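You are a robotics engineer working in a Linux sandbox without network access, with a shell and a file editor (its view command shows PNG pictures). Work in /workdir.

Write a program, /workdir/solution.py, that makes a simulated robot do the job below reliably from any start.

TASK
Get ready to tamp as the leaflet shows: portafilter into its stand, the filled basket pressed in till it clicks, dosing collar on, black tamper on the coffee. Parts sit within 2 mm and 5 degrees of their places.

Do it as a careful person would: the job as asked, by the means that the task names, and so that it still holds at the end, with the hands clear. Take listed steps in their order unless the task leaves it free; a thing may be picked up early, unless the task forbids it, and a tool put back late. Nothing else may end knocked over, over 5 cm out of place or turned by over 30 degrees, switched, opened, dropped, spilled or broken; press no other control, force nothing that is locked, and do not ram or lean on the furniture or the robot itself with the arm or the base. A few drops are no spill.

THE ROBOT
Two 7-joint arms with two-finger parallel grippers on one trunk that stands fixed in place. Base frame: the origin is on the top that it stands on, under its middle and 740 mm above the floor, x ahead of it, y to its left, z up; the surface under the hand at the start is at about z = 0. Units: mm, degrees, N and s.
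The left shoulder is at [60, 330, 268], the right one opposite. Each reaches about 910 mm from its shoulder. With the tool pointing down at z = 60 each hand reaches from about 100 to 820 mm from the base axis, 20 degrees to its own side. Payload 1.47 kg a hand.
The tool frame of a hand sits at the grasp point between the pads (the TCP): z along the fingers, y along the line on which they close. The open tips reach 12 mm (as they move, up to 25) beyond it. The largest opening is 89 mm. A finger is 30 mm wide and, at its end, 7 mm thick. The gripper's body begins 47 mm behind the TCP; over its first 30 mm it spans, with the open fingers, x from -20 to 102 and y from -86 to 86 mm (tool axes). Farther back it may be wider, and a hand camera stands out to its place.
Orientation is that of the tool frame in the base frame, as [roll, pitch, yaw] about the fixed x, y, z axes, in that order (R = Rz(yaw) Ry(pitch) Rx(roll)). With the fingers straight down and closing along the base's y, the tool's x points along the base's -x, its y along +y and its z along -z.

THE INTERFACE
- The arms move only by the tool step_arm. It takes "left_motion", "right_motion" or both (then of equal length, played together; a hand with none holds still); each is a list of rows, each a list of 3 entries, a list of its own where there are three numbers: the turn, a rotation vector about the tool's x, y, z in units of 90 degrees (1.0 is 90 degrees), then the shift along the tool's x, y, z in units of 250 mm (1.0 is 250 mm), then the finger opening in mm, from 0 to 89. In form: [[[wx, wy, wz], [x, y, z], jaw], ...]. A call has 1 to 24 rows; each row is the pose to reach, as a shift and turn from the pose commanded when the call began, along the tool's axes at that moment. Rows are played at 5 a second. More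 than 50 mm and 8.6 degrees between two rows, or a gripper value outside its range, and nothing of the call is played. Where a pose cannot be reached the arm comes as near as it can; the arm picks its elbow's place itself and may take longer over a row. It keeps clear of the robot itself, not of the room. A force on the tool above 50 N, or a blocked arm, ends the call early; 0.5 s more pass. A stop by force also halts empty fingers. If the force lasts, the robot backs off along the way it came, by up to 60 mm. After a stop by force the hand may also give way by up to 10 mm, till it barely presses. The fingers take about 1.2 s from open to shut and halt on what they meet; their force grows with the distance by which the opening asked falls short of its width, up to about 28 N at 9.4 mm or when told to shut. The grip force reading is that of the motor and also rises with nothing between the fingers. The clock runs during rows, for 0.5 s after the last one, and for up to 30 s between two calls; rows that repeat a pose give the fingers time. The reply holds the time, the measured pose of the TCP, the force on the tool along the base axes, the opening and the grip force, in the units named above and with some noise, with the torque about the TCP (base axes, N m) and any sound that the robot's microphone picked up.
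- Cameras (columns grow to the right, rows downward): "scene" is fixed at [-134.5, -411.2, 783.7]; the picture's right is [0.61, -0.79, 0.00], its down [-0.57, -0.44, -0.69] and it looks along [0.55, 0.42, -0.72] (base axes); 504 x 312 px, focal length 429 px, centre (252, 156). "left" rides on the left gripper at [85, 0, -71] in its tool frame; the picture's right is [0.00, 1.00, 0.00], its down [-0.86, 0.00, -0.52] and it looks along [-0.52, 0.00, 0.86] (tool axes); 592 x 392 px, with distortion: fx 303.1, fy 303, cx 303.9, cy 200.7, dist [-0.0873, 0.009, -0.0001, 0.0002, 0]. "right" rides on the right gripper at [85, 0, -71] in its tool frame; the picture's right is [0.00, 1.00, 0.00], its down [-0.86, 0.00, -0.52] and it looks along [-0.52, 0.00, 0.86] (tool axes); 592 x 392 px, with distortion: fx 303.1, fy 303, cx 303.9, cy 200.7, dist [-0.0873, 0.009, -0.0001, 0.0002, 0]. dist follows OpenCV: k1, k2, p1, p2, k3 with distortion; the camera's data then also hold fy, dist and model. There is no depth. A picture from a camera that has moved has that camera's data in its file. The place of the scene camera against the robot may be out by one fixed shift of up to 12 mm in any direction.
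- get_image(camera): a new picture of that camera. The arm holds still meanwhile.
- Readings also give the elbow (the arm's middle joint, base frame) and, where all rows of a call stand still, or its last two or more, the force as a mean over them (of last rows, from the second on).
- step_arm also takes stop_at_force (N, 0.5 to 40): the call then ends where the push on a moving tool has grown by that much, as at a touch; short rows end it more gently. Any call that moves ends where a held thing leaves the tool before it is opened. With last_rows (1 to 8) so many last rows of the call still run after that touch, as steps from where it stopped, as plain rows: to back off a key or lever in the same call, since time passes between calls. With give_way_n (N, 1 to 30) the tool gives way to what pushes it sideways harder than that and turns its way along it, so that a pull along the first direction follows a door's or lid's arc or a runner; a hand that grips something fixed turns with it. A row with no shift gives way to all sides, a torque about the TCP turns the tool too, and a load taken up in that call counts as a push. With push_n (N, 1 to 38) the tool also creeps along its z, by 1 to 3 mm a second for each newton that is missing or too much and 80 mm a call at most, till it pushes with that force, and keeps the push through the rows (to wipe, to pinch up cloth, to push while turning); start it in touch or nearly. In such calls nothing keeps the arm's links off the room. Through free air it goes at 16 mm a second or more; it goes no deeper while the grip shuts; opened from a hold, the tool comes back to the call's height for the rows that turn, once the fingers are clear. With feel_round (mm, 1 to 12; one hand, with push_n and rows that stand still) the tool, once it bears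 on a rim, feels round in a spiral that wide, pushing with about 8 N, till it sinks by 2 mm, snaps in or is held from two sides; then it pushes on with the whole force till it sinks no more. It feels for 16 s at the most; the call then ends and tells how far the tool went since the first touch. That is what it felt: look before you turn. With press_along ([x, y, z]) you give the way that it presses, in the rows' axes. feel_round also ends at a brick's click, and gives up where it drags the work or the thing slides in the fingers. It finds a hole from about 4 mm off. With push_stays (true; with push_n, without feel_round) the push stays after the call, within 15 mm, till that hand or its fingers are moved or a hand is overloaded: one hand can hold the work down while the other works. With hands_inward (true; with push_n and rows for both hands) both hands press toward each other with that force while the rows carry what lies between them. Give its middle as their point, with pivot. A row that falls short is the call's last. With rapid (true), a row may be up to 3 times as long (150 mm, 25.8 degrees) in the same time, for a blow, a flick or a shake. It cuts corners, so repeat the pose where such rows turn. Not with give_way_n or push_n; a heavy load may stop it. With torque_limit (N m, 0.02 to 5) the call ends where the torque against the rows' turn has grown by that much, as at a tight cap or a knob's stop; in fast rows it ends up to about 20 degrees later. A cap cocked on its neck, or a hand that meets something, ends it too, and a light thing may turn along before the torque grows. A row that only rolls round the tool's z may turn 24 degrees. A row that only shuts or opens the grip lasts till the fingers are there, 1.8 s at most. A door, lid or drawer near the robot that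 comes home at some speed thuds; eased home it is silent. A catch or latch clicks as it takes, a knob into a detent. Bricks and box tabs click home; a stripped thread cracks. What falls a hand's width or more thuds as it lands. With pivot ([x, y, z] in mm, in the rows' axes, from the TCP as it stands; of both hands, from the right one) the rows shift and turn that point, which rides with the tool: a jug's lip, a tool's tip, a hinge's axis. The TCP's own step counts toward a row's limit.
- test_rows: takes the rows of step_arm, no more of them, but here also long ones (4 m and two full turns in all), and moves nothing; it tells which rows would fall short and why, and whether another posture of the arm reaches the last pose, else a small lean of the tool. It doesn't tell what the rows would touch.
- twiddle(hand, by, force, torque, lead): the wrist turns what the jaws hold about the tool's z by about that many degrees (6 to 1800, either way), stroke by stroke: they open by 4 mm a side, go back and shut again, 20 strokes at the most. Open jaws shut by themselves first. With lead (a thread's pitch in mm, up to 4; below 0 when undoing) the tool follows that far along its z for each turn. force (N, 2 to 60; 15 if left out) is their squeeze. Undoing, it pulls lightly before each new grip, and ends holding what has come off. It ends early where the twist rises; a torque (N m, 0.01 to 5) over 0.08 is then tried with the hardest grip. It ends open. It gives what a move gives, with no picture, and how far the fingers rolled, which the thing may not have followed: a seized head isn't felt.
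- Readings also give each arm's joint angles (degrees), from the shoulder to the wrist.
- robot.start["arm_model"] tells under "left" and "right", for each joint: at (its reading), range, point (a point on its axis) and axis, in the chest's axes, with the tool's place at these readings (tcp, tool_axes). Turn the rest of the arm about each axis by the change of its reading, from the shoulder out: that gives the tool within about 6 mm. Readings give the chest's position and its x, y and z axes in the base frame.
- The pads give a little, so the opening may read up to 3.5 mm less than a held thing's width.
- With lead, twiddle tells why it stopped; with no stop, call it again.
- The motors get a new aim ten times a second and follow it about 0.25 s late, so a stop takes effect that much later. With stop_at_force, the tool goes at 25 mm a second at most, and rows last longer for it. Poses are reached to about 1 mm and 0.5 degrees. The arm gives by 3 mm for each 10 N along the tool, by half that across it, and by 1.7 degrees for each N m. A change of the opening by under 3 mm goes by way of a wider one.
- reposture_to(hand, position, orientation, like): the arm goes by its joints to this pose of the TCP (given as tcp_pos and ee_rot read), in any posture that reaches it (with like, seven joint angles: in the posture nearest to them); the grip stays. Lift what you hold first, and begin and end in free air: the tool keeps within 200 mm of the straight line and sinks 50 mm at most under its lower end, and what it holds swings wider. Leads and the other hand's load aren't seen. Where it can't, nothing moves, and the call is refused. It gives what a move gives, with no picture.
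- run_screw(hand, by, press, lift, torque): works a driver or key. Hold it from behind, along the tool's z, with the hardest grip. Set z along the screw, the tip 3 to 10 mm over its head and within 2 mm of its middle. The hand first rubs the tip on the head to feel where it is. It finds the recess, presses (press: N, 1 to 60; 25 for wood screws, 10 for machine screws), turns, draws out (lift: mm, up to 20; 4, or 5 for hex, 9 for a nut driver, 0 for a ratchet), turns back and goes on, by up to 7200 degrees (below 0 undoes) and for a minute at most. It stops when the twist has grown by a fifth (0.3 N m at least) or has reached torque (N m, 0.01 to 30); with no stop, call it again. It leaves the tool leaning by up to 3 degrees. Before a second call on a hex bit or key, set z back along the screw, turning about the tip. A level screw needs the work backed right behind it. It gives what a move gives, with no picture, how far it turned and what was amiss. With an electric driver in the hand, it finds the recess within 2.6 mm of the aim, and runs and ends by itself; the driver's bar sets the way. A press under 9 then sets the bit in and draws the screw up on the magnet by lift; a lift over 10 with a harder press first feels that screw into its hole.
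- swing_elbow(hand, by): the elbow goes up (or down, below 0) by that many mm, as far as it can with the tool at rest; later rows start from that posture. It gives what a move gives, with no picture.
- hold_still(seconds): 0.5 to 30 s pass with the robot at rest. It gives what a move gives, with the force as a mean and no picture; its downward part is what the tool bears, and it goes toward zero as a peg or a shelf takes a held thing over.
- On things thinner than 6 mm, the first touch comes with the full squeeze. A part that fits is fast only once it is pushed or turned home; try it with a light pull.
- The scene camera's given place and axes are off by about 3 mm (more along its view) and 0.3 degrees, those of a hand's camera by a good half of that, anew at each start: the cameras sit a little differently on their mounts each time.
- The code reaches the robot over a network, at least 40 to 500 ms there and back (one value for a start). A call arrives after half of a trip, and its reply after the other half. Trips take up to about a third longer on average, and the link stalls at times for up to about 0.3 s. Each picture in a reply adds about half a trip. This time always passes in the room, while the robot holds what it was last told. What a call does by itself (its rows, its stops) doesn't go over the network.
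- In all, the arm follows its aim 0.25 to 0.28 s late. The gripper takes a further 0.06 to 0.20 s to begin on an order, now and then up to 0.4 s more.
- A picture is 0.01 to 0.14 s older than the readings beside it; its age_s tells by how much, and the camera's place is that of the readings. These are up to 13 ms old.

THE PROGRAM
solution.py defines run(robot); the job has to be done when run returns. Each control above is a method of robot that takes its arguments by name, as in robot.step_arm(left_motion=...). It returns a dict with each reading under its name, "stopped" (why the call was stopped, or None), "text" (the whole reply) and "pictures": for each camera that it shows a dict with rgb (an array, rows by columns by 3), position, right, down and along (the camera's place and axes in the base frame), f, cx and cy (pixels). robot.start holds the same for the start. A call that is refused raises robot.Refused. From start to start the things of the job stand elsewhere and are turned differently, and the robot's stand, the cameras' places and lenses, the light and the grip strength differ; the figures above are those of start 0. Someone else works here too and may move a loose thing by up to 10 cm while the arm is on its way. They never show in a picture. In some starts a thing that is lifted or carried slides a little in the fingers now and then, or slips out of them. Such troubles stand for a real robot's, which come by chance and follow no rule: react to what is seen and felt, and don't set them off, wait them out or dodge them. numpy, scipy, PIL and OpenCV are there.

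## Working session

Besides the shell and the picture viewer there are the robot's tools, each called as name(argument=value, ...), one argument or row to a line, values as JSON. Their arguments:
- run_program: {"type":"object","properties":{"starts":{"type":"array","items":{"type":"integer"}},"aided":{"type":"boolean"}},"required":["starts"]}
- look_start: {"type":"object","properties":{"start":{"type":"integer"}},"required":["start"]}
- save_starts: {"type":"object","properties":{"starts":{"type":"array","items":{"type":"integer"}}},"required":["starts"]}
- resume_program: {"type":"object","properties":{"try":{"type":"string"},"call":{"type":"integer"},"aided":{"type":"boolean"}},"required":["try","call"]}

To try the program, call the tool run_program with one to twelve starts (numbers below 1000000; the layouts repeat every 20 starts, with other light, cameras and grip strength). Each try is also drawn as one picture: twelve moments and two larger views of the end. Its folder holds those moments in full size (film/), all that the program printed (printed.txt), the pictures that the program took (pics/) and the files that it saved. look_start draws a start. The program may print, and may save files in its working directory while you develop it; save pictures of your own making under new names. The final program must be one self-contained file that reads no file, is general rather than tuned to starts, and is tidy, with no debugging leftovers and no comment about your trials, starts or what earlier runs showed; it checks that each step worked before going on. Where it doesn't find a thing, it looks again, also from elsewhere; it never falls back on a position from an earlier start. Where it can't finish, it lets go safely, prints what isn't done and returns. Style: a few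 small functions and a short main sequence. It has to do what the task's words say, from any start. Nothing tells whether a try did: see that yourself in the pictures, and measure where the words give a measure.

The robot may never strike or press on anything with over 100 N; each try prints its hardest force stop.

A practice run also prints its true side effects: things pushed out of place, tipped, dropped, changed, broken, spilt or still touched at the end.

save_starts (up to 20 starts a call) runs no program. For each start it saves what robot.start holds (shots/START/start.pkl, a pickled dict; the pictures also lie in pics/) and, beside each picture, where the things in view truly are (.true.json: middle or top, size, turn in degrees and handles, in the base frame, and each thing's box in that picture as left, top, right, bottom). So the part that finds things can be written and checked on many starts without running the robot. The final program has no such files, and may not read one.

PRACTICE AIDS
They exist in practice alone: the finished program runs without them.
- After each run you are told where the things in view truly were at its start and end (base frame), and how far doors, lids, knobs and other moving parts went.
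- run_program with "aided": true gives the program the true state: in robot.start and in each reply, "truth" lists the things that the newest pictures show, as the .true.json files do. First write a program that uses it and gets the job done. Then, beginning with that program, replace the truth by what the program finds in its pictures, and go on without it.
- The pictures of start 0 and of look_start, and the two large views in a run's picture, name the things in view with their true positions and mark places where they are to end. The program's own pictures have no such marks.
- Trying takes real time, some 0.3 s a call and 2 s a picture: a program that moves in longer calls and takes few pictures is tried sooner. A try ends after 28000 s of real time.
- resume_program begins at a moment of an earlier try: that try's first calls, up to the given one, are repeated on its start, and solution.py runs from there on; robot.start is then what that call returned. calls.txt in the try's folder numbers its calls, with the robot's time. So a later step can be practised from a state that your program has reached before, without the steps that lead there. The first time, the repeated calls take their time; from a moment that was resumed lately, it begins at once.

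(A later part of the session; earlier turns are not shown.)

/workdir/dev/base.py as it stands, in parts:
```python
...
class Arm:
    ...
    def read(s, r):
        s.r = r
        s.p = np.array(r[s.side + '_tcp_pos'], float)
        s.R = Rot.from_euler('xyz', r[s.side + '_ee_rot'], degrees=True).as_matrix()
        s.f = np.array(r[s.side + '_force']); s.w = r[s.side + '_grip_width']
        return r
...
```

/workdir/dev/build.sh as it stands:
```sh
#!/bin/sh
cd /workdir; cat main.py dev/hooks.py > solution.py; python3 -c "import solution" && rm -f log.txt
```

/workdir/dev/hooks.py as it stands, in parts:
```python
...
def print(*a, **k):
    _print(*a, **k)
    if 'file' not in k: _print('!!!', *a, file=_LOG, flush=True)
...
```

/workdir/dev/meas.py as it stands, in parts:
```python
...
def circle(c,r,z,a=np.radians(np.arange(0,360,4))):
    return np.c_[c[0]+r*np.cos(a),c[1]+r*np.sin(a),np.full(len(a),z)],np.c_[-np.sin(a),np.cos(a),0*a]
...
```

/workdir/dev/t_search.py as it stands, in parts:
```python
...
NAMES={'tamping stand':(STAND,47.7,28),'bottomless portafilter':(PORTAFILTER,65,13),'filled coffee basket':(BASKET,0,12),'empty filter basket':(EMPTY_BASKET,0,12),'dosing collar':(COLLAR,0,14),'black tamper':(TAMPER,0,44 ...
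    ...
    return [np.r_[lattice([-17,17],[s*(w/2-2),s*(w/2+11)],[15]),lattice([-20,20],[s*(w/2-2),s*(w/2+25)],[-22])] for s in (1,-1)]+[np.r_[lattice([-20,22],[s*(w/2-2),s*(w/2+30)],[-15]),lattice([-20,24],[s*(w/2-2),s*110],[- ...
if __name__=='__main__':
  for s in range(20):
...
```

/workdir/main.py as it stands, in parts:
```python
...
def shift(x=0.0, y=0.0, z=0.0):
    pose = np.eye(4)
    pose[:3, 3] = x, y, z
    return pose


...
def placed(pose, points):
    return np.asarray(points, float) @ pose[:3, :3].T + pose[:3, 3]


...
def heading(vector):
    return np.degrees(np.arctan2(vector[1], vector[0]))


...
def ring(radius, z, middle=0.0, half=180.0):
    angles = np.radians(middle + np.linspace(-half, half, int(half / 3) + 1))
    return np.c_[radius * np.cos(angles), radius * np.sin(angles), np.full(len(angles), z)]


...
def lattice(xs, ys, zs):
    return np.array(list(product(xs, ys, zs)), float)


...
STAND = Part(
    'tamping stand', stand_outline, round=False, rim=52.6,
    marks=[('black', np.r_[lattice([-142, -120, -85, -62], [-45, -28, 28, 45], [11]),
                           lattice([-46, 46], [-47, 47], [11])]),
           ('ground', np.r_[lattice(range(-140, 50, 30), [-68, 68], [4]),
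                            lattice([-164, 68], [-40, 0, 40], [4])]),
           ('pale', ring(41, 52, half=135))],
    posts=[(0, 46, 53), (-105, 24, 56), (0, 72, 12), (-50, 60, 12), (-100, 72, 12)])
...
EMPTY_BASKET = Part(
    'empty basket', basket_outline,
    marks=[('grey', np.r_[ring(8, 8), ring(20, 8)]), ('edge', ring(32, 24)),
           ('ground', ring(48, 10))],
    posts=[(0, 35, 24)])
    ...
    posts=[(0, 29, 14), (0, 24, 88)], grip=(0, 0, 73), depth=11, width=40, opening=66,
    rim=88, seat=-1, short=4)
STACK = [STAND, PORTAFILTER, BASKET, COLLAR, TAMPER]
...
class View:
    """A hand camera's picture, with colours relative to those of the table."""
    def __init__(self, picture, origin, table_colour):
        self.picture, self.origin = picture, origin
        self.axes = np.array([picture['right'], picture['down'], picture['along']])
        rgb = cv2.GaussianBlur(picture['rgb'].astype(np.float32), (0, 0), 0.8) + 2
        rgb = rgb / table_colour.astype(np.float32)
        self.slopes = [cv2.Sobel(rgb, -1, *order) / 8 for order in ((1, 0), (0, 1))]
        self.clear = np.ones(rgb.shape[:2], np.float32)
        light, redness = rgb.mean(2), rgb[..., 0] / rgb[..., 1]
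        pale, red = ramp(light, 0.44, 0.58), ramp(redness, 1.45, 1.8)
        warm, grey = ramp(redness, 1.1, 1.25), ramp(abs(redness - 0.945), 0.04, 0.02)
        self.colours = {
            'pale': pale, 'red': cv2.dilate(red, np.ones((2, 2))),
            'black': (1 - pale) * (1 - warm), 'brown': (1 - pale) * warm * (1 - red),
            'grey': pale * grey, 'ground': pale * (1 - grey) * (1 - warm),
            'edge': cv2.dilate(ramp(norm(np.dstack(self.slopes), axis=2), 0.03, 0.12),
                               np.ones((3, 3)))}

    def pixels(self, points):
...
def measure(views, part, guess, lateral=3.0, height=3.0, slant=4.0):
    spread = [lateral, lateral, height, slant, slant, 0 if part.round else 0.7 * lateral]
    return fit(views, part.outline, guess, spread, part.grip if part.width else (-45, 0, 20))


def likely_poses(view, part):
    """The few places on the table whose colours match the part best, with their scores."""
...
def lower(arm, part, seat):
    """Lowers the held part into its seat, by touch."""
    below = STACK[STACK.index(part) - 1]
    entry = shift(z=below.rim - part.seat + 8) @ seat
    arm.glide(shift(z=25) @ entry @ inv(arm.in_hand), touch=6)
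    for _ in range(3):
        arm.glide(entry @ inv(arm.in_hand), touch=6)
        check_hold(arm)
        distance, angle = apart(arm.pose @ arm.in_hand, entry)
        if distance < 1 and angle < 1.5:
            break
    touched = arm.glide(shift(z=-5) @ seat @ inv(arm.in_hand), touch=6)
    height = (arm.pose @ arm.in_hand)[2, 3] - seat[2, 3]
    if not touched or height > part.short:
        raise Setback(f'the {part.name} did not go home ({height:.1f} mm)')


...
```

```bash
cd /workdir; cut -c1-210 $(ls -d runs/*_start0 | tail -1)/log.txt | head -150
```

```text
1 5.3 park.go_to_post.travel l [329.8, 480.2, 340.4] [179.8, -15.1, 90.0] F [-0.2, -0.4, -1.1] w 88.8 J [-20, -39, 1, 134, -14, 79, 73]  
   CAL left [ 84.9  -0.5 -70.2] [188. 183. 163.]
4 12.3 park.go_to_post.travel r [329.9, -479.9, 340.0] [-179.8, -15.1, -89.9] F [0.8, 0.1, 0.0] w 88.8 J [-18, -39, 0, 134, -15, 80, 74]  
   CAL right [ 86.9   0.2 -68.7] [188. 171. 148.]
7 16.2 survey.go_to_post.travel l [309.8, 229.5, 380.2] [179.9, -14.9, 89.9] F [0.0, -0.3, -0.4] w 88.8 J [31, -33, 2, 122, -12, 99, 121]  
10 20.0 survey.park.go_to_post.travel l [329.8, 480.2, 339.7] [179.9, -14.7, 90.1] F [0.2, -0.3, -0.1] w 88.8 J [-19, -38, 0, 134, -14, 80, 73]  
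11 22.1 survey.go_to_post.travel r [309.8, -229.9, 379.8] [-179.9, -15.0, -89.9] F [0.4, -0.5, -0.5] w 88.8 J [30, -33, 2, 122, -12, 99, 121]  
14 26.0 survey.park.go_to_post.travel r [330.1, -480.1, 339.8] [-179.9, -15.1, -90.0] F [0.2, 0.2, 0.6] w 88.8 J [-19, -38, 0, 134, -14, 80, 73]  
   SEARCH [0, 1] empty basket (array([ 280.4, -138. ,    8.6]), 'ERR', array([-0.1, -0.5,  0.6,  0. ,  3.5]))
   SEARCH [0, 1] tamping stand (array([400. ,  -0.4,  -0. ]), 'ERR', array([ 0.4,  0.6, -0. , -1.1,  0. ]))
   SEARCH [0, 1] portafilter (array([389.5, 289.2,   3.7]), 'ERR', array([ 0.5,  0. , -4. ,  0.9,  0.4]))
   SEARCH [0, 1] filled basket (array([ 256.7, -235.5,    4.2]), 'ERR', array([-2.3,  1. , -3.9,  0. ,  8.6]))
   SEARCH [0, 1] dosing collar (array([ 426.8, -136.4,    3.1]), 'ERR', array([ 1. ,  0.4, -4.9,  0. ,  1. ]))
   SEARCH [0, 1] tamper (array([ 384.6, -305.5,    5.4]), 'ERR', array([-0.6, -1. , -0.4,  0. , -1.8]))
15 29.8 pick.set_jaw.glide l [330.2, 479.8, 339.7] [179.9, -14.8, 90.1] F [-0.3, 0.6, 0.0] w 88.8 J   
17 33.3 pick.hover_over.travel l [319.1, 276.8, 156.7] [-179.8, 0.4, 9.8] F [-0.7, -0.1, -0.7] w 88.8 J [12, -37, 0, 162, 0, 56, 22]  
   FIT hover_over [2] portafilter 0.70 [389.9 288.3   8.8] tilt 0.7 moved [5.2 1.3] ERR [0.6 0.1 0.  0.1 0.7]
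20 test_rows every row is in reach
21 39.6 pick.glide l [318.2, 276.8, 74.5] [-179.8, -0.5, 8.9] F [-0.2, -0.1, -0.3] w 50.1 J   
   FIT pick [3] portafilter 0.68 [390.  288.2   9.4] tilt 0.4 moved [0.6 0.4] ERR [ 0.7 -0.1  1.   0.2  0.4]
   FIT pick [2, 3] portafilter 0.63 [389.9 288.2   9.3] tilt 0.9 moved [0.5 0.4] ERR [ 0.6 -0.2  0.2  0.2  0.9]
25 45.2 pick.glide l [319.5, 277.0, 36.6] [179.7, -1.4, 8.9] F [0.5, 0.5, -0.6] w 50.1 J   
27 48.4 pick.set_jaw.glide l [319.3, 277.3, 36.3] [179.7, -1.3, 8.9] F [0.5, 0.5, 0.4] w 24.9 J   
   FIT check_hold [4] portafilter 0.57 [389.9 288.7   9.3] tilt 0.3 moved [0.4 0.7] ERR [0.7 0.3 1.1 0.2 0.3]
31 52.6 pick.rise.glide l [318.7, 277.3, 50.2] [179.7, -1.4, 9.0] F [-0.5, -0.4, -3.0] w 24.9 J   
   FIT check_hold [5] portafilter 0.55 [389.5 288.5  23.3] tilt 0.4 moved [0.1 0.2] ERR [0.2 0.2 0.9 0.1 0.4]
35 58.0 pick.rise.glide l [318.8, 277.5, 153.0] [179.7, -1.4, 9.0] F [-0.1, -0.1, -3.2] w 24.9 J   
37 61.8 put.aim.travel l [411.1, 162.2, 216.8] [179.7, -1.1, -12.1] F [-0.1, -0.1, -2.8] w 24.9 J [25, -16, 0, 135, 0, 59, 13]  
   FIT check_hold [6] portafilter 0.53 [480.5 147.5 188.3] tilt 1.1 moved [0.8 1. ] ERR [ 0.1 -0.1  1.4 -0.   0.1]
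   FIT aim [6] tamping stand 0.64 [399.9  -0.1  -0.2] tilt 0.0 moved [0.4 1.5] ERR [-0.  -0.3 -0.2  0.4  0. ]
40 73.2 put.lower.glide l [329.1, 13.4, 111.9] [179.2, -1.8, -10.9] F [-1.2, 0.1, -3.6] w 24.9 J   
42 76.4 put.lower.glide l [329.6, 12.7, 87.8] [178.9, -2.1, -10.5] F [-0.3, 0.1, -4.0] w 24.9 J   
   FIT check_hold [7] portafilter 0.52 [400.1  -0.8  61.2] tilt 0.9 moved [0.3 0.6] ERR [ 0.   0.   0.5 -0.3 -0.1]
46 80.6 put.lower.glide l [329.7, 12.4, 88.1] [179.6, -1.4, -11.0] F [0.3, 0.3, -3.1] w 24.9 J   
   FIT check_hold [8] portafilter 0.56 [399.9  -1.1  60. ] tilt 0.9 moved [0.2 0.9] ERR [ 0.2  0.   1.   0.2 -0.1]
50 84.8 put.lower.glide l [329.5, 14.5, 86.7] [179.9, -2.4, -11.0] F [-0.5, 0.4, -3.1] w 24.9 J   
   FIT check_hold [9] portafilter 0.56 [399.9   0.9  59.7] tilt 0.2 moved [0.3 0.3] ERR [0.1 0.1 1.8 0.2 0.2]
54 89.9 put.lower.glide l [329.4, 13.0, 68.3] [179.9, -2.3, -10.5] F [0.7, -0.1, -2.8] w 24.9 J  stopped in row 2 (left hand): the force on the tool changed by as much 
56 92.8 put.let_go.set_jaw.glide l [329.3, 13.2, 68.3] [179.9, -2.4, -10.5] F [1.1, 0.5, -0.2] w 46.6 J   
58 95.8 put.let_go.glide l [328.1, 14.9, 114.6] [179.8, -2.6, -10.5] F [0.6, 0.1, 0.6] w 46.6 J   
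   FIT inspect [10] portafilter 0.54 [400.1   0.4  41.7] tilt 0.6 moved [2.  0.7] ERR [ 0.  -0.   1.1 -0.3  0.6]
62 101.4 withdraw.rise.glide l [327.7, 14.7, 230.1] [179.8, -2.6, -10.5] F [-0.8, 0.1, -0.6] w 46.6 J   
64 104.8 withdraw.park.go_to_post.travel l [329.9, 480.9, 339.8] [-180.0, -14.9, 90.3] F [0.0, -0.4, -1.1] w 46.6 J [-19, -38, 0, 134, -14, 80, 74]  
65 106.8 survey.go_to_post.travel l [309.9, 229.6, 380.0] [179.7, -15.1, 90.2] F [-0.1, -1.1, -0.2] w 46.6 J [31, -33, 2, 122, -12, 99, 122]  
68 110.7 survey.park.go_to_post.travel l [330.0, 480.8, 340.2] [-180.0, -15.0, 90.1] F [-0.2, -1.1, 0.3] w 46.6 J [-19, -38, 0, 134, -14, 80, 73]  
69 112.9 survey.go_to_post.travel r [310.1, -229.8, 379.8] [180.0, -15.0, -90.1] F [0.5, 0.4, -0.4] w 88.8 J [31, -33, 2, 122, -12, 100, 121]  
72 116.7 survey.park.go_to_post.travel r [329.9, -480.0, 339.4] [179.9, -14.9, -90.0] F [0.8, 0.1, -0.2] w 88.8 J [-19, -38, 1, 134, -14, 80, 73]  
   SEARCH [11, 12] empty basket (array([ 281.4, -138.4,    7.4]), 'ERR', array([ 0.6, -0.6, -0.7,  0. ,  4. ]))
   SEARCH [11, 12] tamping stand (array([399.9,  -0.1,  -0.3]), 'ERR', array([ 0.2,  0.6, -0.3, -0.7,  0. ]))
   SEARCH [11, 12] filled basket (array([ 257.3, -235.9,    3.9]), 'ERR', array([-1.9,  1.3, -4.2,  0. ,  5.2]))
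   SEARCH [11, 12] dosing collar (array([ 427.8, -136.3,    3.9]), 'ERR', array([ 1.7,  0.7, -4.1,  0. ,  0.2]))
   SEARCH [11, 12] tamper (array([ 384.2, -305.3,    3.4]), 'ERR', array([-0.3, -1.2, -2.5,  0. , -1.4]))
73 119.7 pick.set_jaw.glide r [329.9, -479.7, 339.8] [179.9, -15.0, -90.0] F [-0.2, 0.0, 0.1] w 88.8 J   
75 123.0 pick.hover_over.travel r [259.5, -237.3, 164.1] [177.5, 0.5, -75.1] F [-0.7, 0.7, 0.4] w 88.8 J [25, -49, -1, 166, 0, 65, 100]  
   FIT hover_over [13] filled basket 0.87 [ 259.3 -238.     7.6] tilt 1.4 moved [4.8 4.1] ERR [-0.4 -0.1 -0.4  0.   1.4]
78 test_rows every row is in reach
79 129.3 pick.glide r [259.3, -235.5, 81.2] [178.5, -3.2, -74.7] F [0.7, -0.2, -1.0] w 88.8 J   
   FIT pick [14] filled basket 0.74 [ 259.4 -237.9    7.7] tilt 1.5 moved [0.2 0.1] ERR [-0.3  0.  -0.3  0.   1.5]
   FIT pick [13, 14] filled basket 0.82 [ 259.6 -237.8    7.8] tilt 1.5 moved [0.4 0.2] ERR [-0.1  0.1 -0.2  0.   1.5]
83 135.0 pick.glide r [261.2, -236.9, 43.2] [179.0, -3.5, -75.2] F [-0.6, 0.0, 0.7] w 88.8 J   
85 138.4 pick.set_jaw.glide r [261.1, -236.8, 43.6] [179.1, -3.5, -75.1] F [0.3, -0.4, 0.0] w 68.7 J   
   FIT check_hold [15] filled basket 0.76 [ 261.2 -238.3    8.5] tilt 0.5 moved [1.8 1. ] ERR [ 0.3 -0.3  0.5  0.   0.5]
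89 142.6 pick.rise.glide r [260.2, -236.9, 58.2] [179.0, -3.5, -75.1] F [-0.1, 0.1, -0.9] w 68.7 J   
   FIT check_hold [16] filled basket 0.75 [ 260.6 -238.9   23.5] tilt 0.2 moved [0.6 0.4] ERR [-0.4 -0.8  0.5  0.   0.2]
93 148.1 pick.rise.glide r [261.1, -236.6, 160.0] [179.0, -3.5, -75.2] F [0.0, 0.1, -1.0] w 68.7 J   
95 152.4 put.aim.travel r [381.7, 58.6, 164.8] [179.4, -3.3, -71.6] F [-0.2, -0.6, 0.2] w 68.7 J [47, 12, 4, 112, -4, 58, 125]  
   FIT check_hold [17] filled basket 0.73 [382.1  57.  130. ] tilt 0.4 moved [0.1 0.3] ERR [-0.  -1.   1.   0.   0.4]
   FIT aim [17] portafilter 0.48 [400.3  -0.3  39.7] tilt 0.0 moved [0.8 0.8] ERR [ 0.4 -0.5 -0.3 -0.5  0. ]
98 158.7 put.lower.glide r [400.4, 2.2, 133.3] [179.0, -3.4, -70.6] F [-0.4, -0.2, 0.0] w 68.7 J   
100 161.8 put.lower.glide r [400.6, 0.8, 108.7] [179.0, -3.4, -70.6] F [0.7, -1.1, -0.7] w 68.7 J   
   FIT check_hold [18] filled basket 0.68 [400.7  -0.9  73.9] tilt 0.3 moved [0.1 0.2] ERR [-0.3 -0.8  0.9  0.   0.3]
104 167.3 put.lower.glide r [400.4, 1.6, 84.0] [179.1, -3.2, -70.6] F [0.6, -0.3, 0.9] w 68.7 J  stopped in row 3 (right hand): the force on the tool changed by as muc 
106 170.0 put.let_go.set_jaw.glide r [399.6, 1.0, 84.0] [179.1, -3.2, -70.6] F [-0.4, -0.6, 0.6] w 88.8 J   
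108 173.0 put.let_go.glide r [400.3, 3.6, 128.8] [179.1, -3.1, -70.6] F [0.0, -0.1, -0.6] w 88.8 J   
   FIT inspect [19] filled basket 0.67 [399.6   0.3  44.7] tilt 0.5 moved [1.3 0.5] ERR [-0.3  0.2 -0.3  0.   0.5]
112 177.3 put.press_till_click.glide r [398.3, -0.1, 105.3] [180.0, -0.1, -70.5] F [0.8, 0.2, -0.5] w 57.2 J   
114 180.6 put.press_till_click.glide r [400.4, 1.3, 89.3] [180.0, -0.1, -70.6] F [0.5, -0.5, 2.0] w 57.2 J  stopped in row 2 (right hand): the force on the tool changed by as muc ['heard: snap']
116 183.3 put.press_till_click.glide r [400.0, 0.8, 119.1] [180.0, 0.4, -70.6] F [-0.6, 0.2, 0.3] w 57.2 J   
118 186.2 put.press_till_click.set_jaw.glide r [400.2, 0.7, 118.7] [179.9, 0.4, -70.6] F [-0.2, -1.1, -0.9] w 88.6 J   
   FIT inspect [20] filled basket 0.70 [400.    0.   44.1] tilt 0.4 moved [0.6 0.4] ERR [0.  0.1 0.1 0.  0.4]
122 191.8 withdraw.rise.glide r [399.8, 0.7, 230.3] [180.0, 0.4, -70.6] F [1.0, -0.2, -0.5] w 88.6 J   
124 195.7 withdraw.park.go_to_post.travel r [329.8, -480.1, 339.9] [-180.0, -15.0, -90.1] F [0.5, -0.1, 1.0] w 88.6 J [-19, -38, 1, 134, -14, 80, 73]  
125 197.7 survey.go_to_post.travel l [309.7, 230.3, 380.5] [179.9, -14.8, 90.0] F [0.2, -0.4, 0.1] w 46.6 J [31, -34, 2, 122, -12, 99, 121]  
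128 201.6 survey.park.go_to_post.travel l [330.1, 480.7, 340.3] [-180.0, -14.7, 90.2] F [0.9, 0.3, 0.6] w 46.6 J [-19, -38, 0, 134, -14, 80, 73]  
129 204.3 survey.go_to_post.travel r [310.0, -230.0, 380.5] [179.9, -14.8, -90.1] F [0.1, -0.6, -0.4] w 88.6 J [31, -33, 2, 122, -12, 100, 121]  
132 208.3 survey.park.go_to_post.travel r [330.3, -480.8, 340.0] [-180.0, -14.9, -90.0] F [0.4, 0.3, 0.2] w 88.6 J [-19, -38, 0, 134, -14, 80, 73]  
   SEARCH [21, 22] empty basket (array([ 280.6, -138. ,    6.7]), 'ERR', array([ 0.1, -0.2, -1.4,  0. ,  2.5]))
   SEARCH [21, 22] tamping stand (array([399.9,   1. ,  -1. ]), 'ERR', array([ 0.2,  1.5, -1. , -0.5,  0. ]))
   SEARCH [21, 22] dosing collar (array([ 427.4, -136.5,    3.7]), 'ERR', array([ 1.2,  0.6, -4.3,  0. ,  0.8]))
   SEARCH [21, 22] tamper (array([ 384.4, -305.5,    5.8]), 'ERR', array([-0.7, -1. , -0.1,  0. , -1.7]))
133 211.1 pick.set_jaw.glide r [330.2, -480.8, 340.0] [-179.9, -14.9, -89.9] F [0.4, 0.7, 0.3] w 88.6 J   
135 217.5 pick.hover_over.travel r [427.1, -136.4, 164.8] [179.9, 0.9, 165.1] F [-0.2, 0.4, 0.8] w 88.6 J [28, -6, 0, 135, -1, 50, -137]  
   FIT hover_over [23] dosing collar 0.61 [ 426.7 -136.7    5.2] tilt 0.4 moved [1.7 0.7] ERR [ 0.7  0.3 -2.8  0.   0.4]
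138 test_rows every row is in reach
139 223.9 pick.glide r [426.1, -137.0, 80.1] [179.7, 0.4, 165.1] F [-0.4, 0.3, -0.6] w 88.6 J   
   FIT pick [24] dosing collar 0.64 [ 426.4 -136.9    7.2] tilt 0.4 moved [2.1 0.3] ERR [ 0.3  0.1 -0.8  0.   0.4]
   FIT pick [23, 24] dosing collar 0.61 [ 426.2 -136.8    7.6] tilt 0.4 moved [2.5 0.1] ERR [ 0.1  0.1 -0.4  0.   0.4]
143 229.4 pick.glide r [426.6, -137.0, 44.2] [179.7, -0.2, 165.0] F [-0.5, -0.3, -0.4] w 88.6 J   
145 232.9 pick.set_jaw.glide r [426.3, -137.1, 44.6] [179.6, -0.2, 165.1] F [0.0, -0.9, 0.6] w 72.3 J   
   FIT check_hold [25] dosing collar 0.64 [ 425.5 -136.9    8.4] tilt 0.5 moved [1.2 0.6] ERR [-0.4  0.   0.4  0.   0.5]
149 237.1 pick.rise.glide r [425.7, -137.3, 58.1] [179.7, -0.2, 165.1] F [0.4, 0.0, 0.0] w 72.3 J   
   FIT check_hold [26] dosing collar 0.62 [ 425.3 -137.    22. ] tilt 0.4 moved [0.3 0.2] ERR [-0.7 -0.1  0.   0.   0.4]
153 242.4 pick.rise.glide r [424.1, -136.6, 162.0] [179.7, -0.2, 165.1] F [0.3, 1.0, 0.0] w 72.3 J   
155 245.4 put.aim.travel r [454.7, -8.4, 170.8] [180.0, 0.1, 169.7] F [0.2, 0.0, -0.6] w 72.3 J [37, 11, 2, 114, -1, 56, -130]  
   FIT check_hold [27] dosing collar 0.69 [454.3  -9.1 134.6] tilt 0.3 moved [0.2 0.2] ERR [ 0.3 -0.2  0.6  0.  -0.7]
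   FIT aim [27] filled basket 0.75 [399.8   0.7  43. ] tilt 0.0 moved [0.4 0. ] ERR [-0.2  0.7 -1.   0.   0. ]
158 250.7 put.lower.glide r [398.9, 1.1, 136.7] [-179.9, 0.1, 170.2] F [0.6, 0.1, -0.3] w 72.3 J   
160 254.0 put.lower.glide r [400.1, 1.2, 110.8] [179.8, -0.4, 169.6] F [-0.8, -0.6, -0.7] w 72.3 J   
   FIT check_hold [28] dosing collar 0.62 [399.5   1.5  74.7] tilt 0.4 moved [0.1 0. ] ERR [-0.4  0.5  0.7  0.   0.4]
164 259.0 put.lower.glide r [400.6, 1.1, 97.4] [180.0, 0.1, 169.8] F [0.0, -1.4, 0.1] w 72.3 J  stopped in row 2 (right hand): the force on the tool changed by as muc 
166 261.7 put.let_go.set_jaw.glide r [399.9, 0.7, 97.7] [-179.7, -0.2, 169.8] F [-0.1, 0.2, -0.1] w 88.5 J   
168 264.5 put.let_go.glide r [400.1, -0.4, 144.9] [-179.8, -0.2, 169.7] F [0.3, 0.0, 0.9] w 88.5 J   
   FIT inspect [29] dosing collar 0.65 [399.9   0.8  60.4] tilt 0.8 moved [0.5 0.8] ERR [ 0.8 -0.2 -0.6  0.   0.8]
172 269.7 withdraw.rise.glide r [400.9, 0.7, 229.3] [-179.8, -0.2, 169.8] F [-1.3, -0.1, -0.6] w 88.5 J   
174 275.9 withdraw.park.go_to_post.travel r [329.5, -480.4, 340.2] [-180.0, -14.9, -90.0] F [0.5, -0.8, 0.8] w 88.5 J [-20, -38, 1, 134, -14, 80, 73]  
175 277.9 survey.go_to_post.travel l [309.7, 229.7, 380.2] [179.9, -15.0, 90.2] F [0.3, -0.2, 0.4] w 46.6 J [31, -33, 2, 122, -12, 100, 121]  
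178 281.9 survey.park.go_to_post.travel l [329.6, 480.1, 340.0] [179.9, -14.9, 90.2] F [-0.3, 0.4, 0.1] w 46.6 J [-19, -38, 0, 134, -14, 80, 73]  
179 283.9 survey.go_to_post.travel r [310.0, -230.0, 380.4] [-179.9, -15.0, -90.0] F [0.3, 0.6, -0.9] w 88.5 J [31, -33, 2, 122, -12, 100, 121]  
182 288.5 survey.park.go_to_post.travel r [330.1, -479.3, 339.9] [179.9, -15.0, -89.9] F [0.8, -0.7, -0.3] w 88.5 J [-19, -38, 0, 134, -14, 80, 74]  
   SEARCH [30, 31] empty basket (array([ 280.1, -138.7,    5.9]), 'ERR', array([-0.3, -0.9, -2.1,  0. ,  2.2]))
   SEARCH [30, 31] tamping stand None
   SEARCH [30, 31] tamper (array([ 384.7, -305.2,    3.4]), 'ERR', array([ 0.1, -1.2, -2.5,  0. , -1.2]))
183 291.0 pick.set_jaw.glide r [330.1, -479.3, 340.0] [179.9, -15.0, -89.9] F [-0.2, 0.4, -0.1] w 88.5 J   
185 294.5 pick.hover_over.travel r [384.9, -320.4, 211.1] [179.2, -0.2, -89.7] F [0.1, -1.3, -0.5] w 88.5 J [1, -27, 1, 145, 0, 62, 91]  
   FIT hover_over [32] tamper 0.56 [ 386.1 -307.3    3.6] tilt 9.4 moved [2.6 3. ] ERR [ 0.3 -1.4 -2.   0.  -3.6]
188 test_rows every row is in reach
189 301.8 pick.glide r [384.6, -317.4, 123.3] [-178.7, -2.7, -90.3] F [0.5, -0.6, -0.3] w 65.9 J   
   FIT pick [33] tamper 0.64 [ 384.9 -303.5    4.8] tilt 11.9 moved [4.1 2.8] ERR [-0.   0.4 -1.1  0.  -1.1]
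   FIT pick [32, 33] tamper 0.64 [ 385.  -303.3    5.1] tilt 12.2 moved [4.4 3.1] ERR [ 0.   0.4 -0.9  0.  -0.8]
193 307.3 pick.glide r [385.2, -317.5, 88.2] [179.9, 0.0, -90.2] F [0.2, -0.7, -0.6] w 65.9 J   
195 310.8 pick.set_jaw.glide r [385.7, -317.6, 88.8] [-179.9, 0.0, -90.1] F [0.1, 0.2, 0.1] w 40.7 J   
   FIT check_hold [34] tamper 0.51 [ 385.8 -303.5    5.6] tilt 12.0 moved [0.9 0.2] ERR [-0.2  0.3 -0.4  0.  -0. ]
199 315.2 pick.rise.glide r [384.5, -317.6, 103.7] [-179.9, 0.0, -90.1] F [0.1, -0.4, -2.6] w 40.7 J   
   FIT check_hold [35] tamper 0.52 [ 384.5 -303.9   20.6] tilt 11.8 moved [0.4 0.3] ERR [-0.3  0.1 -0.3  0.  -0.2]
203 320.5 pick.rise.glide r [386.8, -319.0, 207.6] [-179.9, 0.0, -90.1] F [-0.2, 0.1, -2.7] w 40.7 J   
205 324.0 put.aim.travel r [370.4, 81.2, 224.2] [-179.5, -12.0, -70.8] F [0.4, -0.6, -3.4] w 40.7 J [56, 14, 1, 99, -10, 74, 132]  
   FIT check_hold [36] tamper 0.57 [372.5  76.7 141.3] tilt 0.1 moved [0.2 0.1] ERR [-0.6  0.8  0.3  0.   0.1]
   FIT aim [36] dosing collar 0.62 [399.4   0.3  60. ] tilt 0.0 moved [0.7 0. ] ERR [ 0.4 -0.7 -1.   0.   0. ]
208 330.2 put.lower.glide r [397.1, 3.8, 204.3] [-179.6, -11.9, -70.8] F [-0.3, -0.2, -2.8] w 40.7 J   
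210 333.5 put.lower.glide r [398.1, 3.7, 181.3] [-179.4, -11.5, -70.4] F [0.4, 0.5, -2.2] w 40.7 J   
   FIT check_hold [37] tamper 0.57 [399.2   0.7  96.9] tilt 0.3 moved [0.2 0.1] ERR [ 0.3  0.5 -0.1  0.  -0.7]
214 339.6 put.lower.glide r [398.6, 4.2, 140.5] [-179.6, -11.8, -70.4] F [0.5, -0.8, -1.4] w 40.7 J  stopped in row 3 (right hand): the force on the tool changed by as muc 
216 342.7 put.let_go.set_jaw.glide r [399.1, 3.1, 140.7] [-179.6, -11.9, -70.5] F [0.0, 0.8, -0.3] w 62.6 J   
218 345.6 put.let_go.glide r [395.5, 13.0, 185.4] [-179.6, -11.8, -70.5] F [0.1, -0.4, 0.0] w 62.6 J   
   FIT inspect [38] tamper 0.49 [400.7  -1.5  57.2] tilt 0.8 moved [2.9 0.8] ERR [-0.1 -0.9  1.2  0.   0.8]
222 350.2 withdraw.rise.glide r [396.0, 11.8, 229.3] [-179.6, -11.8, -70.5] F [-0.5, -0.2, 0.5] w 62.6 J   
224 354.1 withdraw.park.go_to_post.travel r [329.9, -480.8, 340.3] [-179.9, -14.8, -89.7] F [-0.5, 0.1, 0.3] w 62.6 J [-19, -38, 0, 134, -14, 80, 73]  
!!! Ready to tamp.
```

View /workdir/runs/010_start0/film.png

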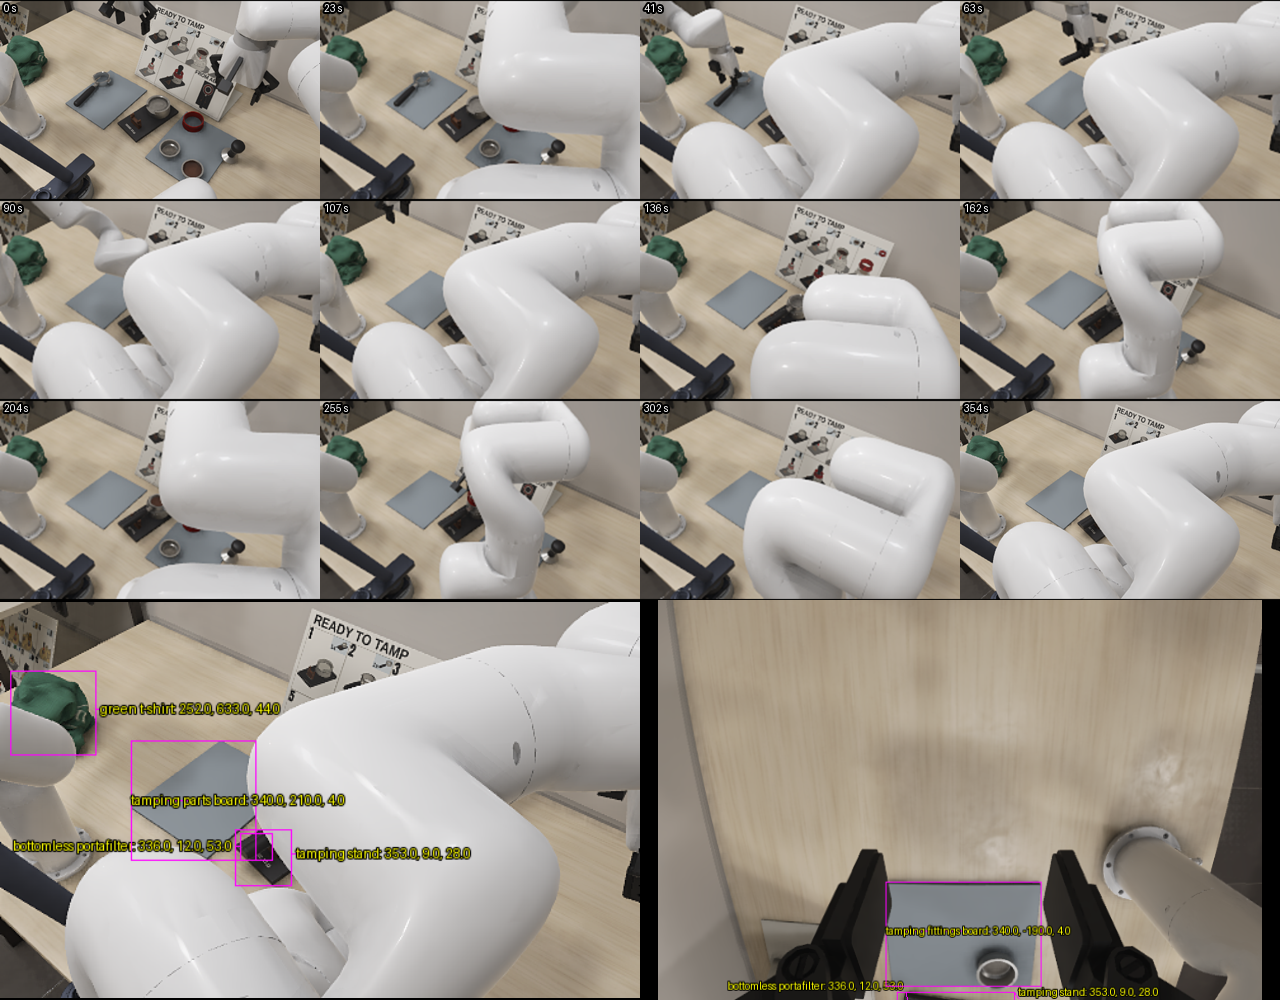

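```bash
cd /workdir; ls runs/010_start0 runs/010_start0/film; du -sh runs/010_start0; df -h . | tail -1
```

```text
runs/010_start0:
calls.txt
film
film.png
log.txt
pics
printed.txt
rec.pkl
solution.py

runs/010_start0/film:
00_0s.png
01_23s.png
02_41s.png
03_63s.png
04_90s.png
05_107s.png
06_136s.png
07_162s.png
08_204s.png
09_255s.png
10_302s.png
11_354s.png
50M	runs/010_start0
/dev/vda        252G  1.7G   80G   3% /
```

```bash
cd /workdir; cat > dev/rec.py <<'E'
import sys,glob,pickle; sys.path.insert(0,'.'); sys.path.insert(0,'dev')
from main import *
from t_search import err,NAMES
np.set_printoptions(precision=1,suppress=True,linewidth=170)
PARTS={p.name:p for p in STACK+[EMPTY_BASKET]}
def load(run): return pickle.load(open(sorted(glob.glob(f'runs/{run}/rec.pkl'))[-1],'rb'))
def view(r,mask=True):
    v=View(r['picture'],r['origin'],r['white'])
    if mask: v.clear=r['clear'].astype(np.float32)
    return v
def true(r,part):
    for t in r['truth']:
        if t['name'] in NAMES and NAMES[t['name']][0] is part: return t
def draw(r,fits=None,scale=1.0,label=''):
    v=view(r); im=(255*(r['picture']['rgb'][...,::-1]/255.)**.8).astype(np.uint8).copy()
    cs,_=cv2.findContours((v.clear<.5).astype(np.uint8),cv2.RETR_LIST,cv2.CHAIN_APPROX_SIMPLE); cv2.drawContours(im,cs,-1,(255,128,0),1)
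    for f in (r['fits'] if fits is None else fits):
        for c in PARTS[f['part']].outline(placed(inv(f['pose']),v.origin)):
            c=c[np.isfinite(c).all(1)]
            for u in v.pixels(placed(f['pose'],c))[::2]: cv2.circle(im,tuple(np.round(u*16).astype(int)),12,(0,255,0),-1,cv2.LINE_AA,4)
        label+=f" {f['sup']:.2f}"
    im=cv2.resize(im,None,fx=scale,fy=scale,interpolation=cv2.INTER_AREA); cv2.putText(im,label,(5,18),0,.55,(0,255,255),2); return im
def sheet(ims,cols,name='pics/a.png'):
    while len(ims)%cols: ims.append(ims[0]*0)
    cv2.imwrite(name,np.vstack([np.hstack(ims[i:i+cols]) for i in range(0,len(ims),cols)]))
if __name__=='__main__':   # rec.py cols scale run:ids ...
    ims=[]
    for a in sys.argv[3:]:
        run,ids=a.split(':'); R=load(run)
        ims+=[draw(R[int(i)],scale=float(sys.argv[2]),label=f'{run[-7:]}:{i}') for i in ids.split(',')]
    sheet(ims,int(sys.argv[1]))
E
python3 dev/rec.py 3 .85 010_start0:31,6,7,17,18,27,36,37,38; python3 - <<'E'
import sys; sys.path.insert(0,'dev')
from rec import *
R=load('010_start0')
for i in (30,31,21,22):
    v=view(R[i])
    for g,cs in likely_poses(v,STAND):
        p,s=measure([v],STAND,shift(z=-4)@g,4,1,0); print(i,round(cs,2),round(s,2),g[:3,3],round(heading(g[:,0])),p[:3,3])
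E
```

```text
30 0.85 0.13 [320. 120.   4.] 78 [323.7 112.7   0.2]
30 0.81 0.03 [280. 128.   4.] 108 [281.  126.3   0.1]
30 0.78 0.04 [356. 140.   4.] 60 [358.1 138.6   0.1]
31 0.9 0.19 [216.  32.   4.] 168 [213.3  37.5   0.2]
31 0.88 0.05 [296. 108.   4.] 96 [294.5 108.2  -0.1]
31 0.84 0.12 [212.  -8.   4.] -168 [222.1  -6.7   0. ]
21 0.86 0.14 [324. 120.   4.] 78 [324.7 112.7   0.4]
21 0.83 0.09 [284. 124.   4.] 96 [272.8 119.8   0.4]
21 0.82 0.21 [292. -72.   4.] -96 [289.2 -77.6   0.4]
22 0.92 0.16 [212.  32.   4.] 168 [211.1  34.5   0.2]
22 0.89 0.55 [400.   0.   4.] -12 [399.9   1.   -1. ]
22 0.88 0.06 [292. 108.   4.] 96 [289.1 109.7   0.1]
```

View /workdir/pics/a.png

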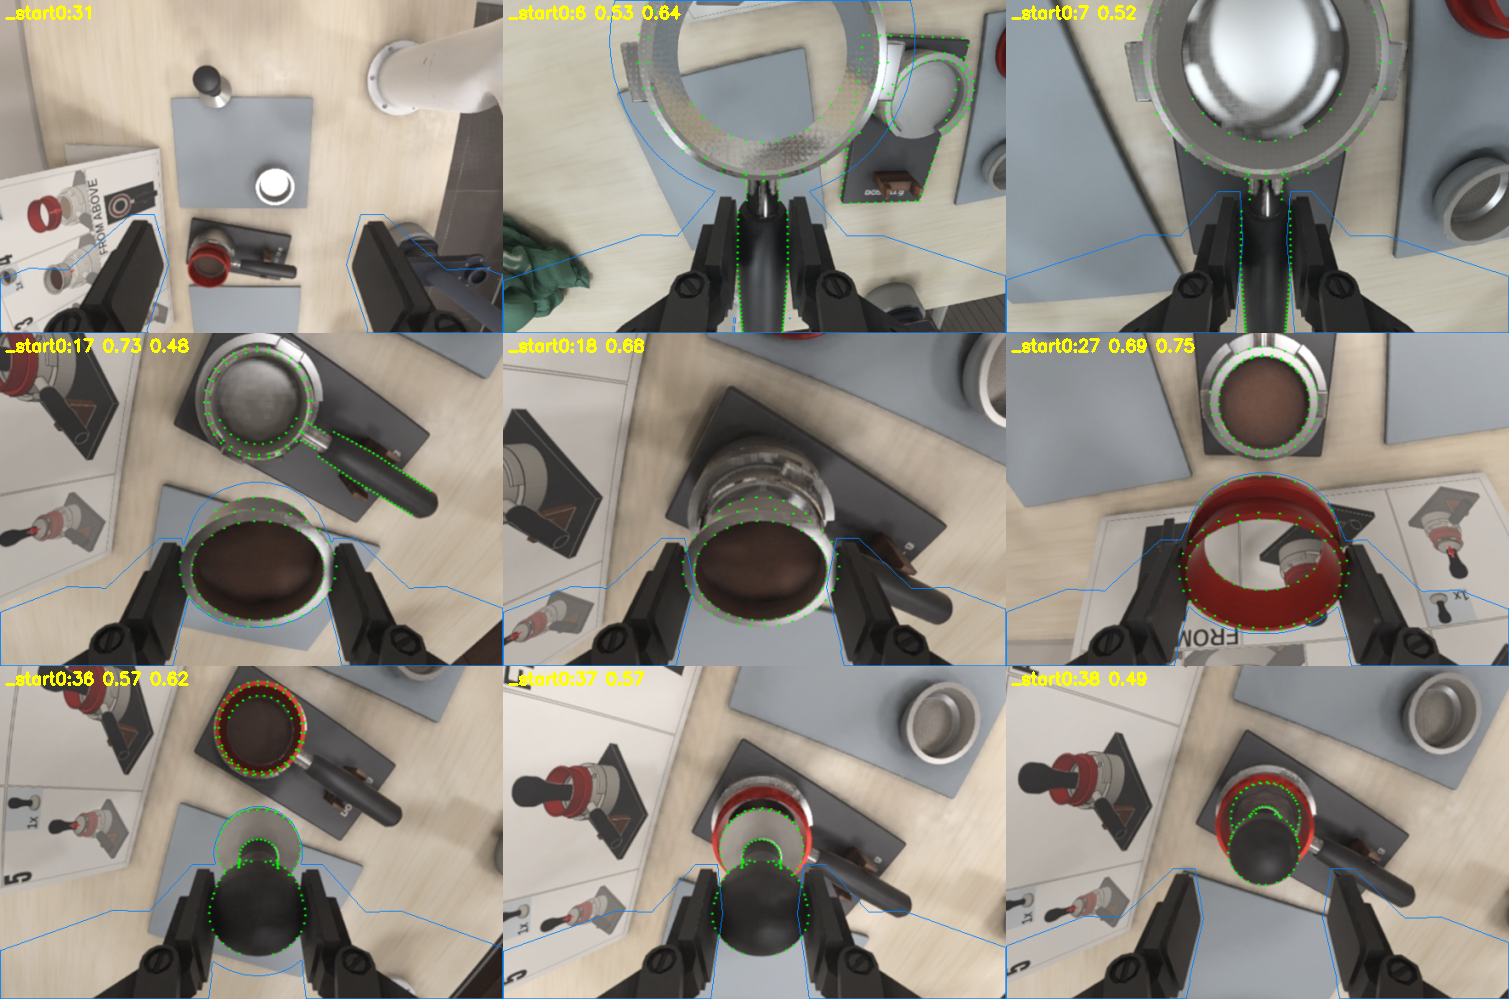

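View /workdir/start0/pics/000_scene.png

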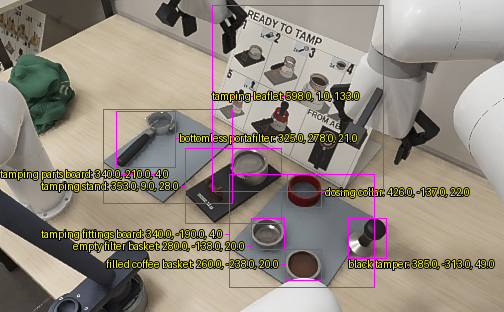

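```bash
cd /workdir; python3 - <<'E'
s=open('main.py').read()
s=s.replace("""    marks=[('black', np.r_[lattice([-142, -120, -85, -62], [-45, -28, 28, 45], [11]),
                           lattice([-46, 46], [-47, 47], [11])]),
""","""    marks=[('black', lattice([-142, -120, -85, -62], [-45, -28, 28, 45], [11])),
           ('thing', lattice([-25, 0, 25, 47], [-47, -20, 20, 47], [11])),
""").replace("""                            lattice([-164, 68], [-40, 0, 40], [4])]),
           ('pale', ring(41, 52, half=135))],""","""                            lattice([-164, 68], [-40, 0, 40], [4])])],""")
s=s.replace("""        self.colours = {
""","""        ground = pale * (1 - grey) * (1 - warm)
        self.colours = {
""").replace("""'ground': pale * (1 - grey) * (1 - warm),""","""'ground': ground, 'thing': 1 - ground,""")
s=s.replace("rim=88, seat=-1, short=4","rim=88, seat=-5, short=4")
s=s.replace("if distance < 1 and angle < 1.5:","if distance < 1.5 and angle < 2:")
open('main.py','w').write(s)
E
python3 - <<'E'
import sys; sys.path.insert(0,'/workdir/dev'); import os; os.chdir('/workdir')
from rec import *
R=load('010_start0')
for i in (0,1,30,31,21,22):
    v=view(R[i])
    print(i,[(round(float(cs),2),round(float(measure([v],STAND,shift(z=-4)@g,4,1,0)[1]),2),g[:2,3].tolist()) for g,cs in likely_poses(v,STAND)])
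E
python3 dev/t_search.py | grep tamping | cut -c1-100 | awk '{print $1,$2,$4,$NF}' | column -c 200; dev/build.sh
```

```text
0 [(0.97, 0.58, [396.0, -4.0]), (0.94, 0.41, [304.0, 20.0]), (0.79, 0.19, [344.0, 16.0])]
1 [(0.94, 0.55, [400.0, 0.0]), (0.83, 0.47, [312.0, 16.0]), (0.73, 0.13, [408.0, 40.0])]
30 [(0.8, 0.47, [392.0, 4.0]), (0.77, 0.28, [344.0, 16.0]), (0.76, 0.29, [292.0, 24.0])]
31 [(0.91, 0.47, [400.0, 0.0]), (0.81, 0.39, [308.0, 12.0]), (0.8, 0.3, [400.0, 40.0])]
21 [(0.78, 0.51, [396.0, -4.0]), (0.77, 0.28, [300.0, 20.0]), (0.75, 0.3, [340.0, 16.0])]
22 [(0.94, 0.55, [400.0, 0.0]), (0.86, 0.32, [312.0, 16.0]), (0.78, 0.2, [352.0, 0.0])]
bash: column: command not found
```

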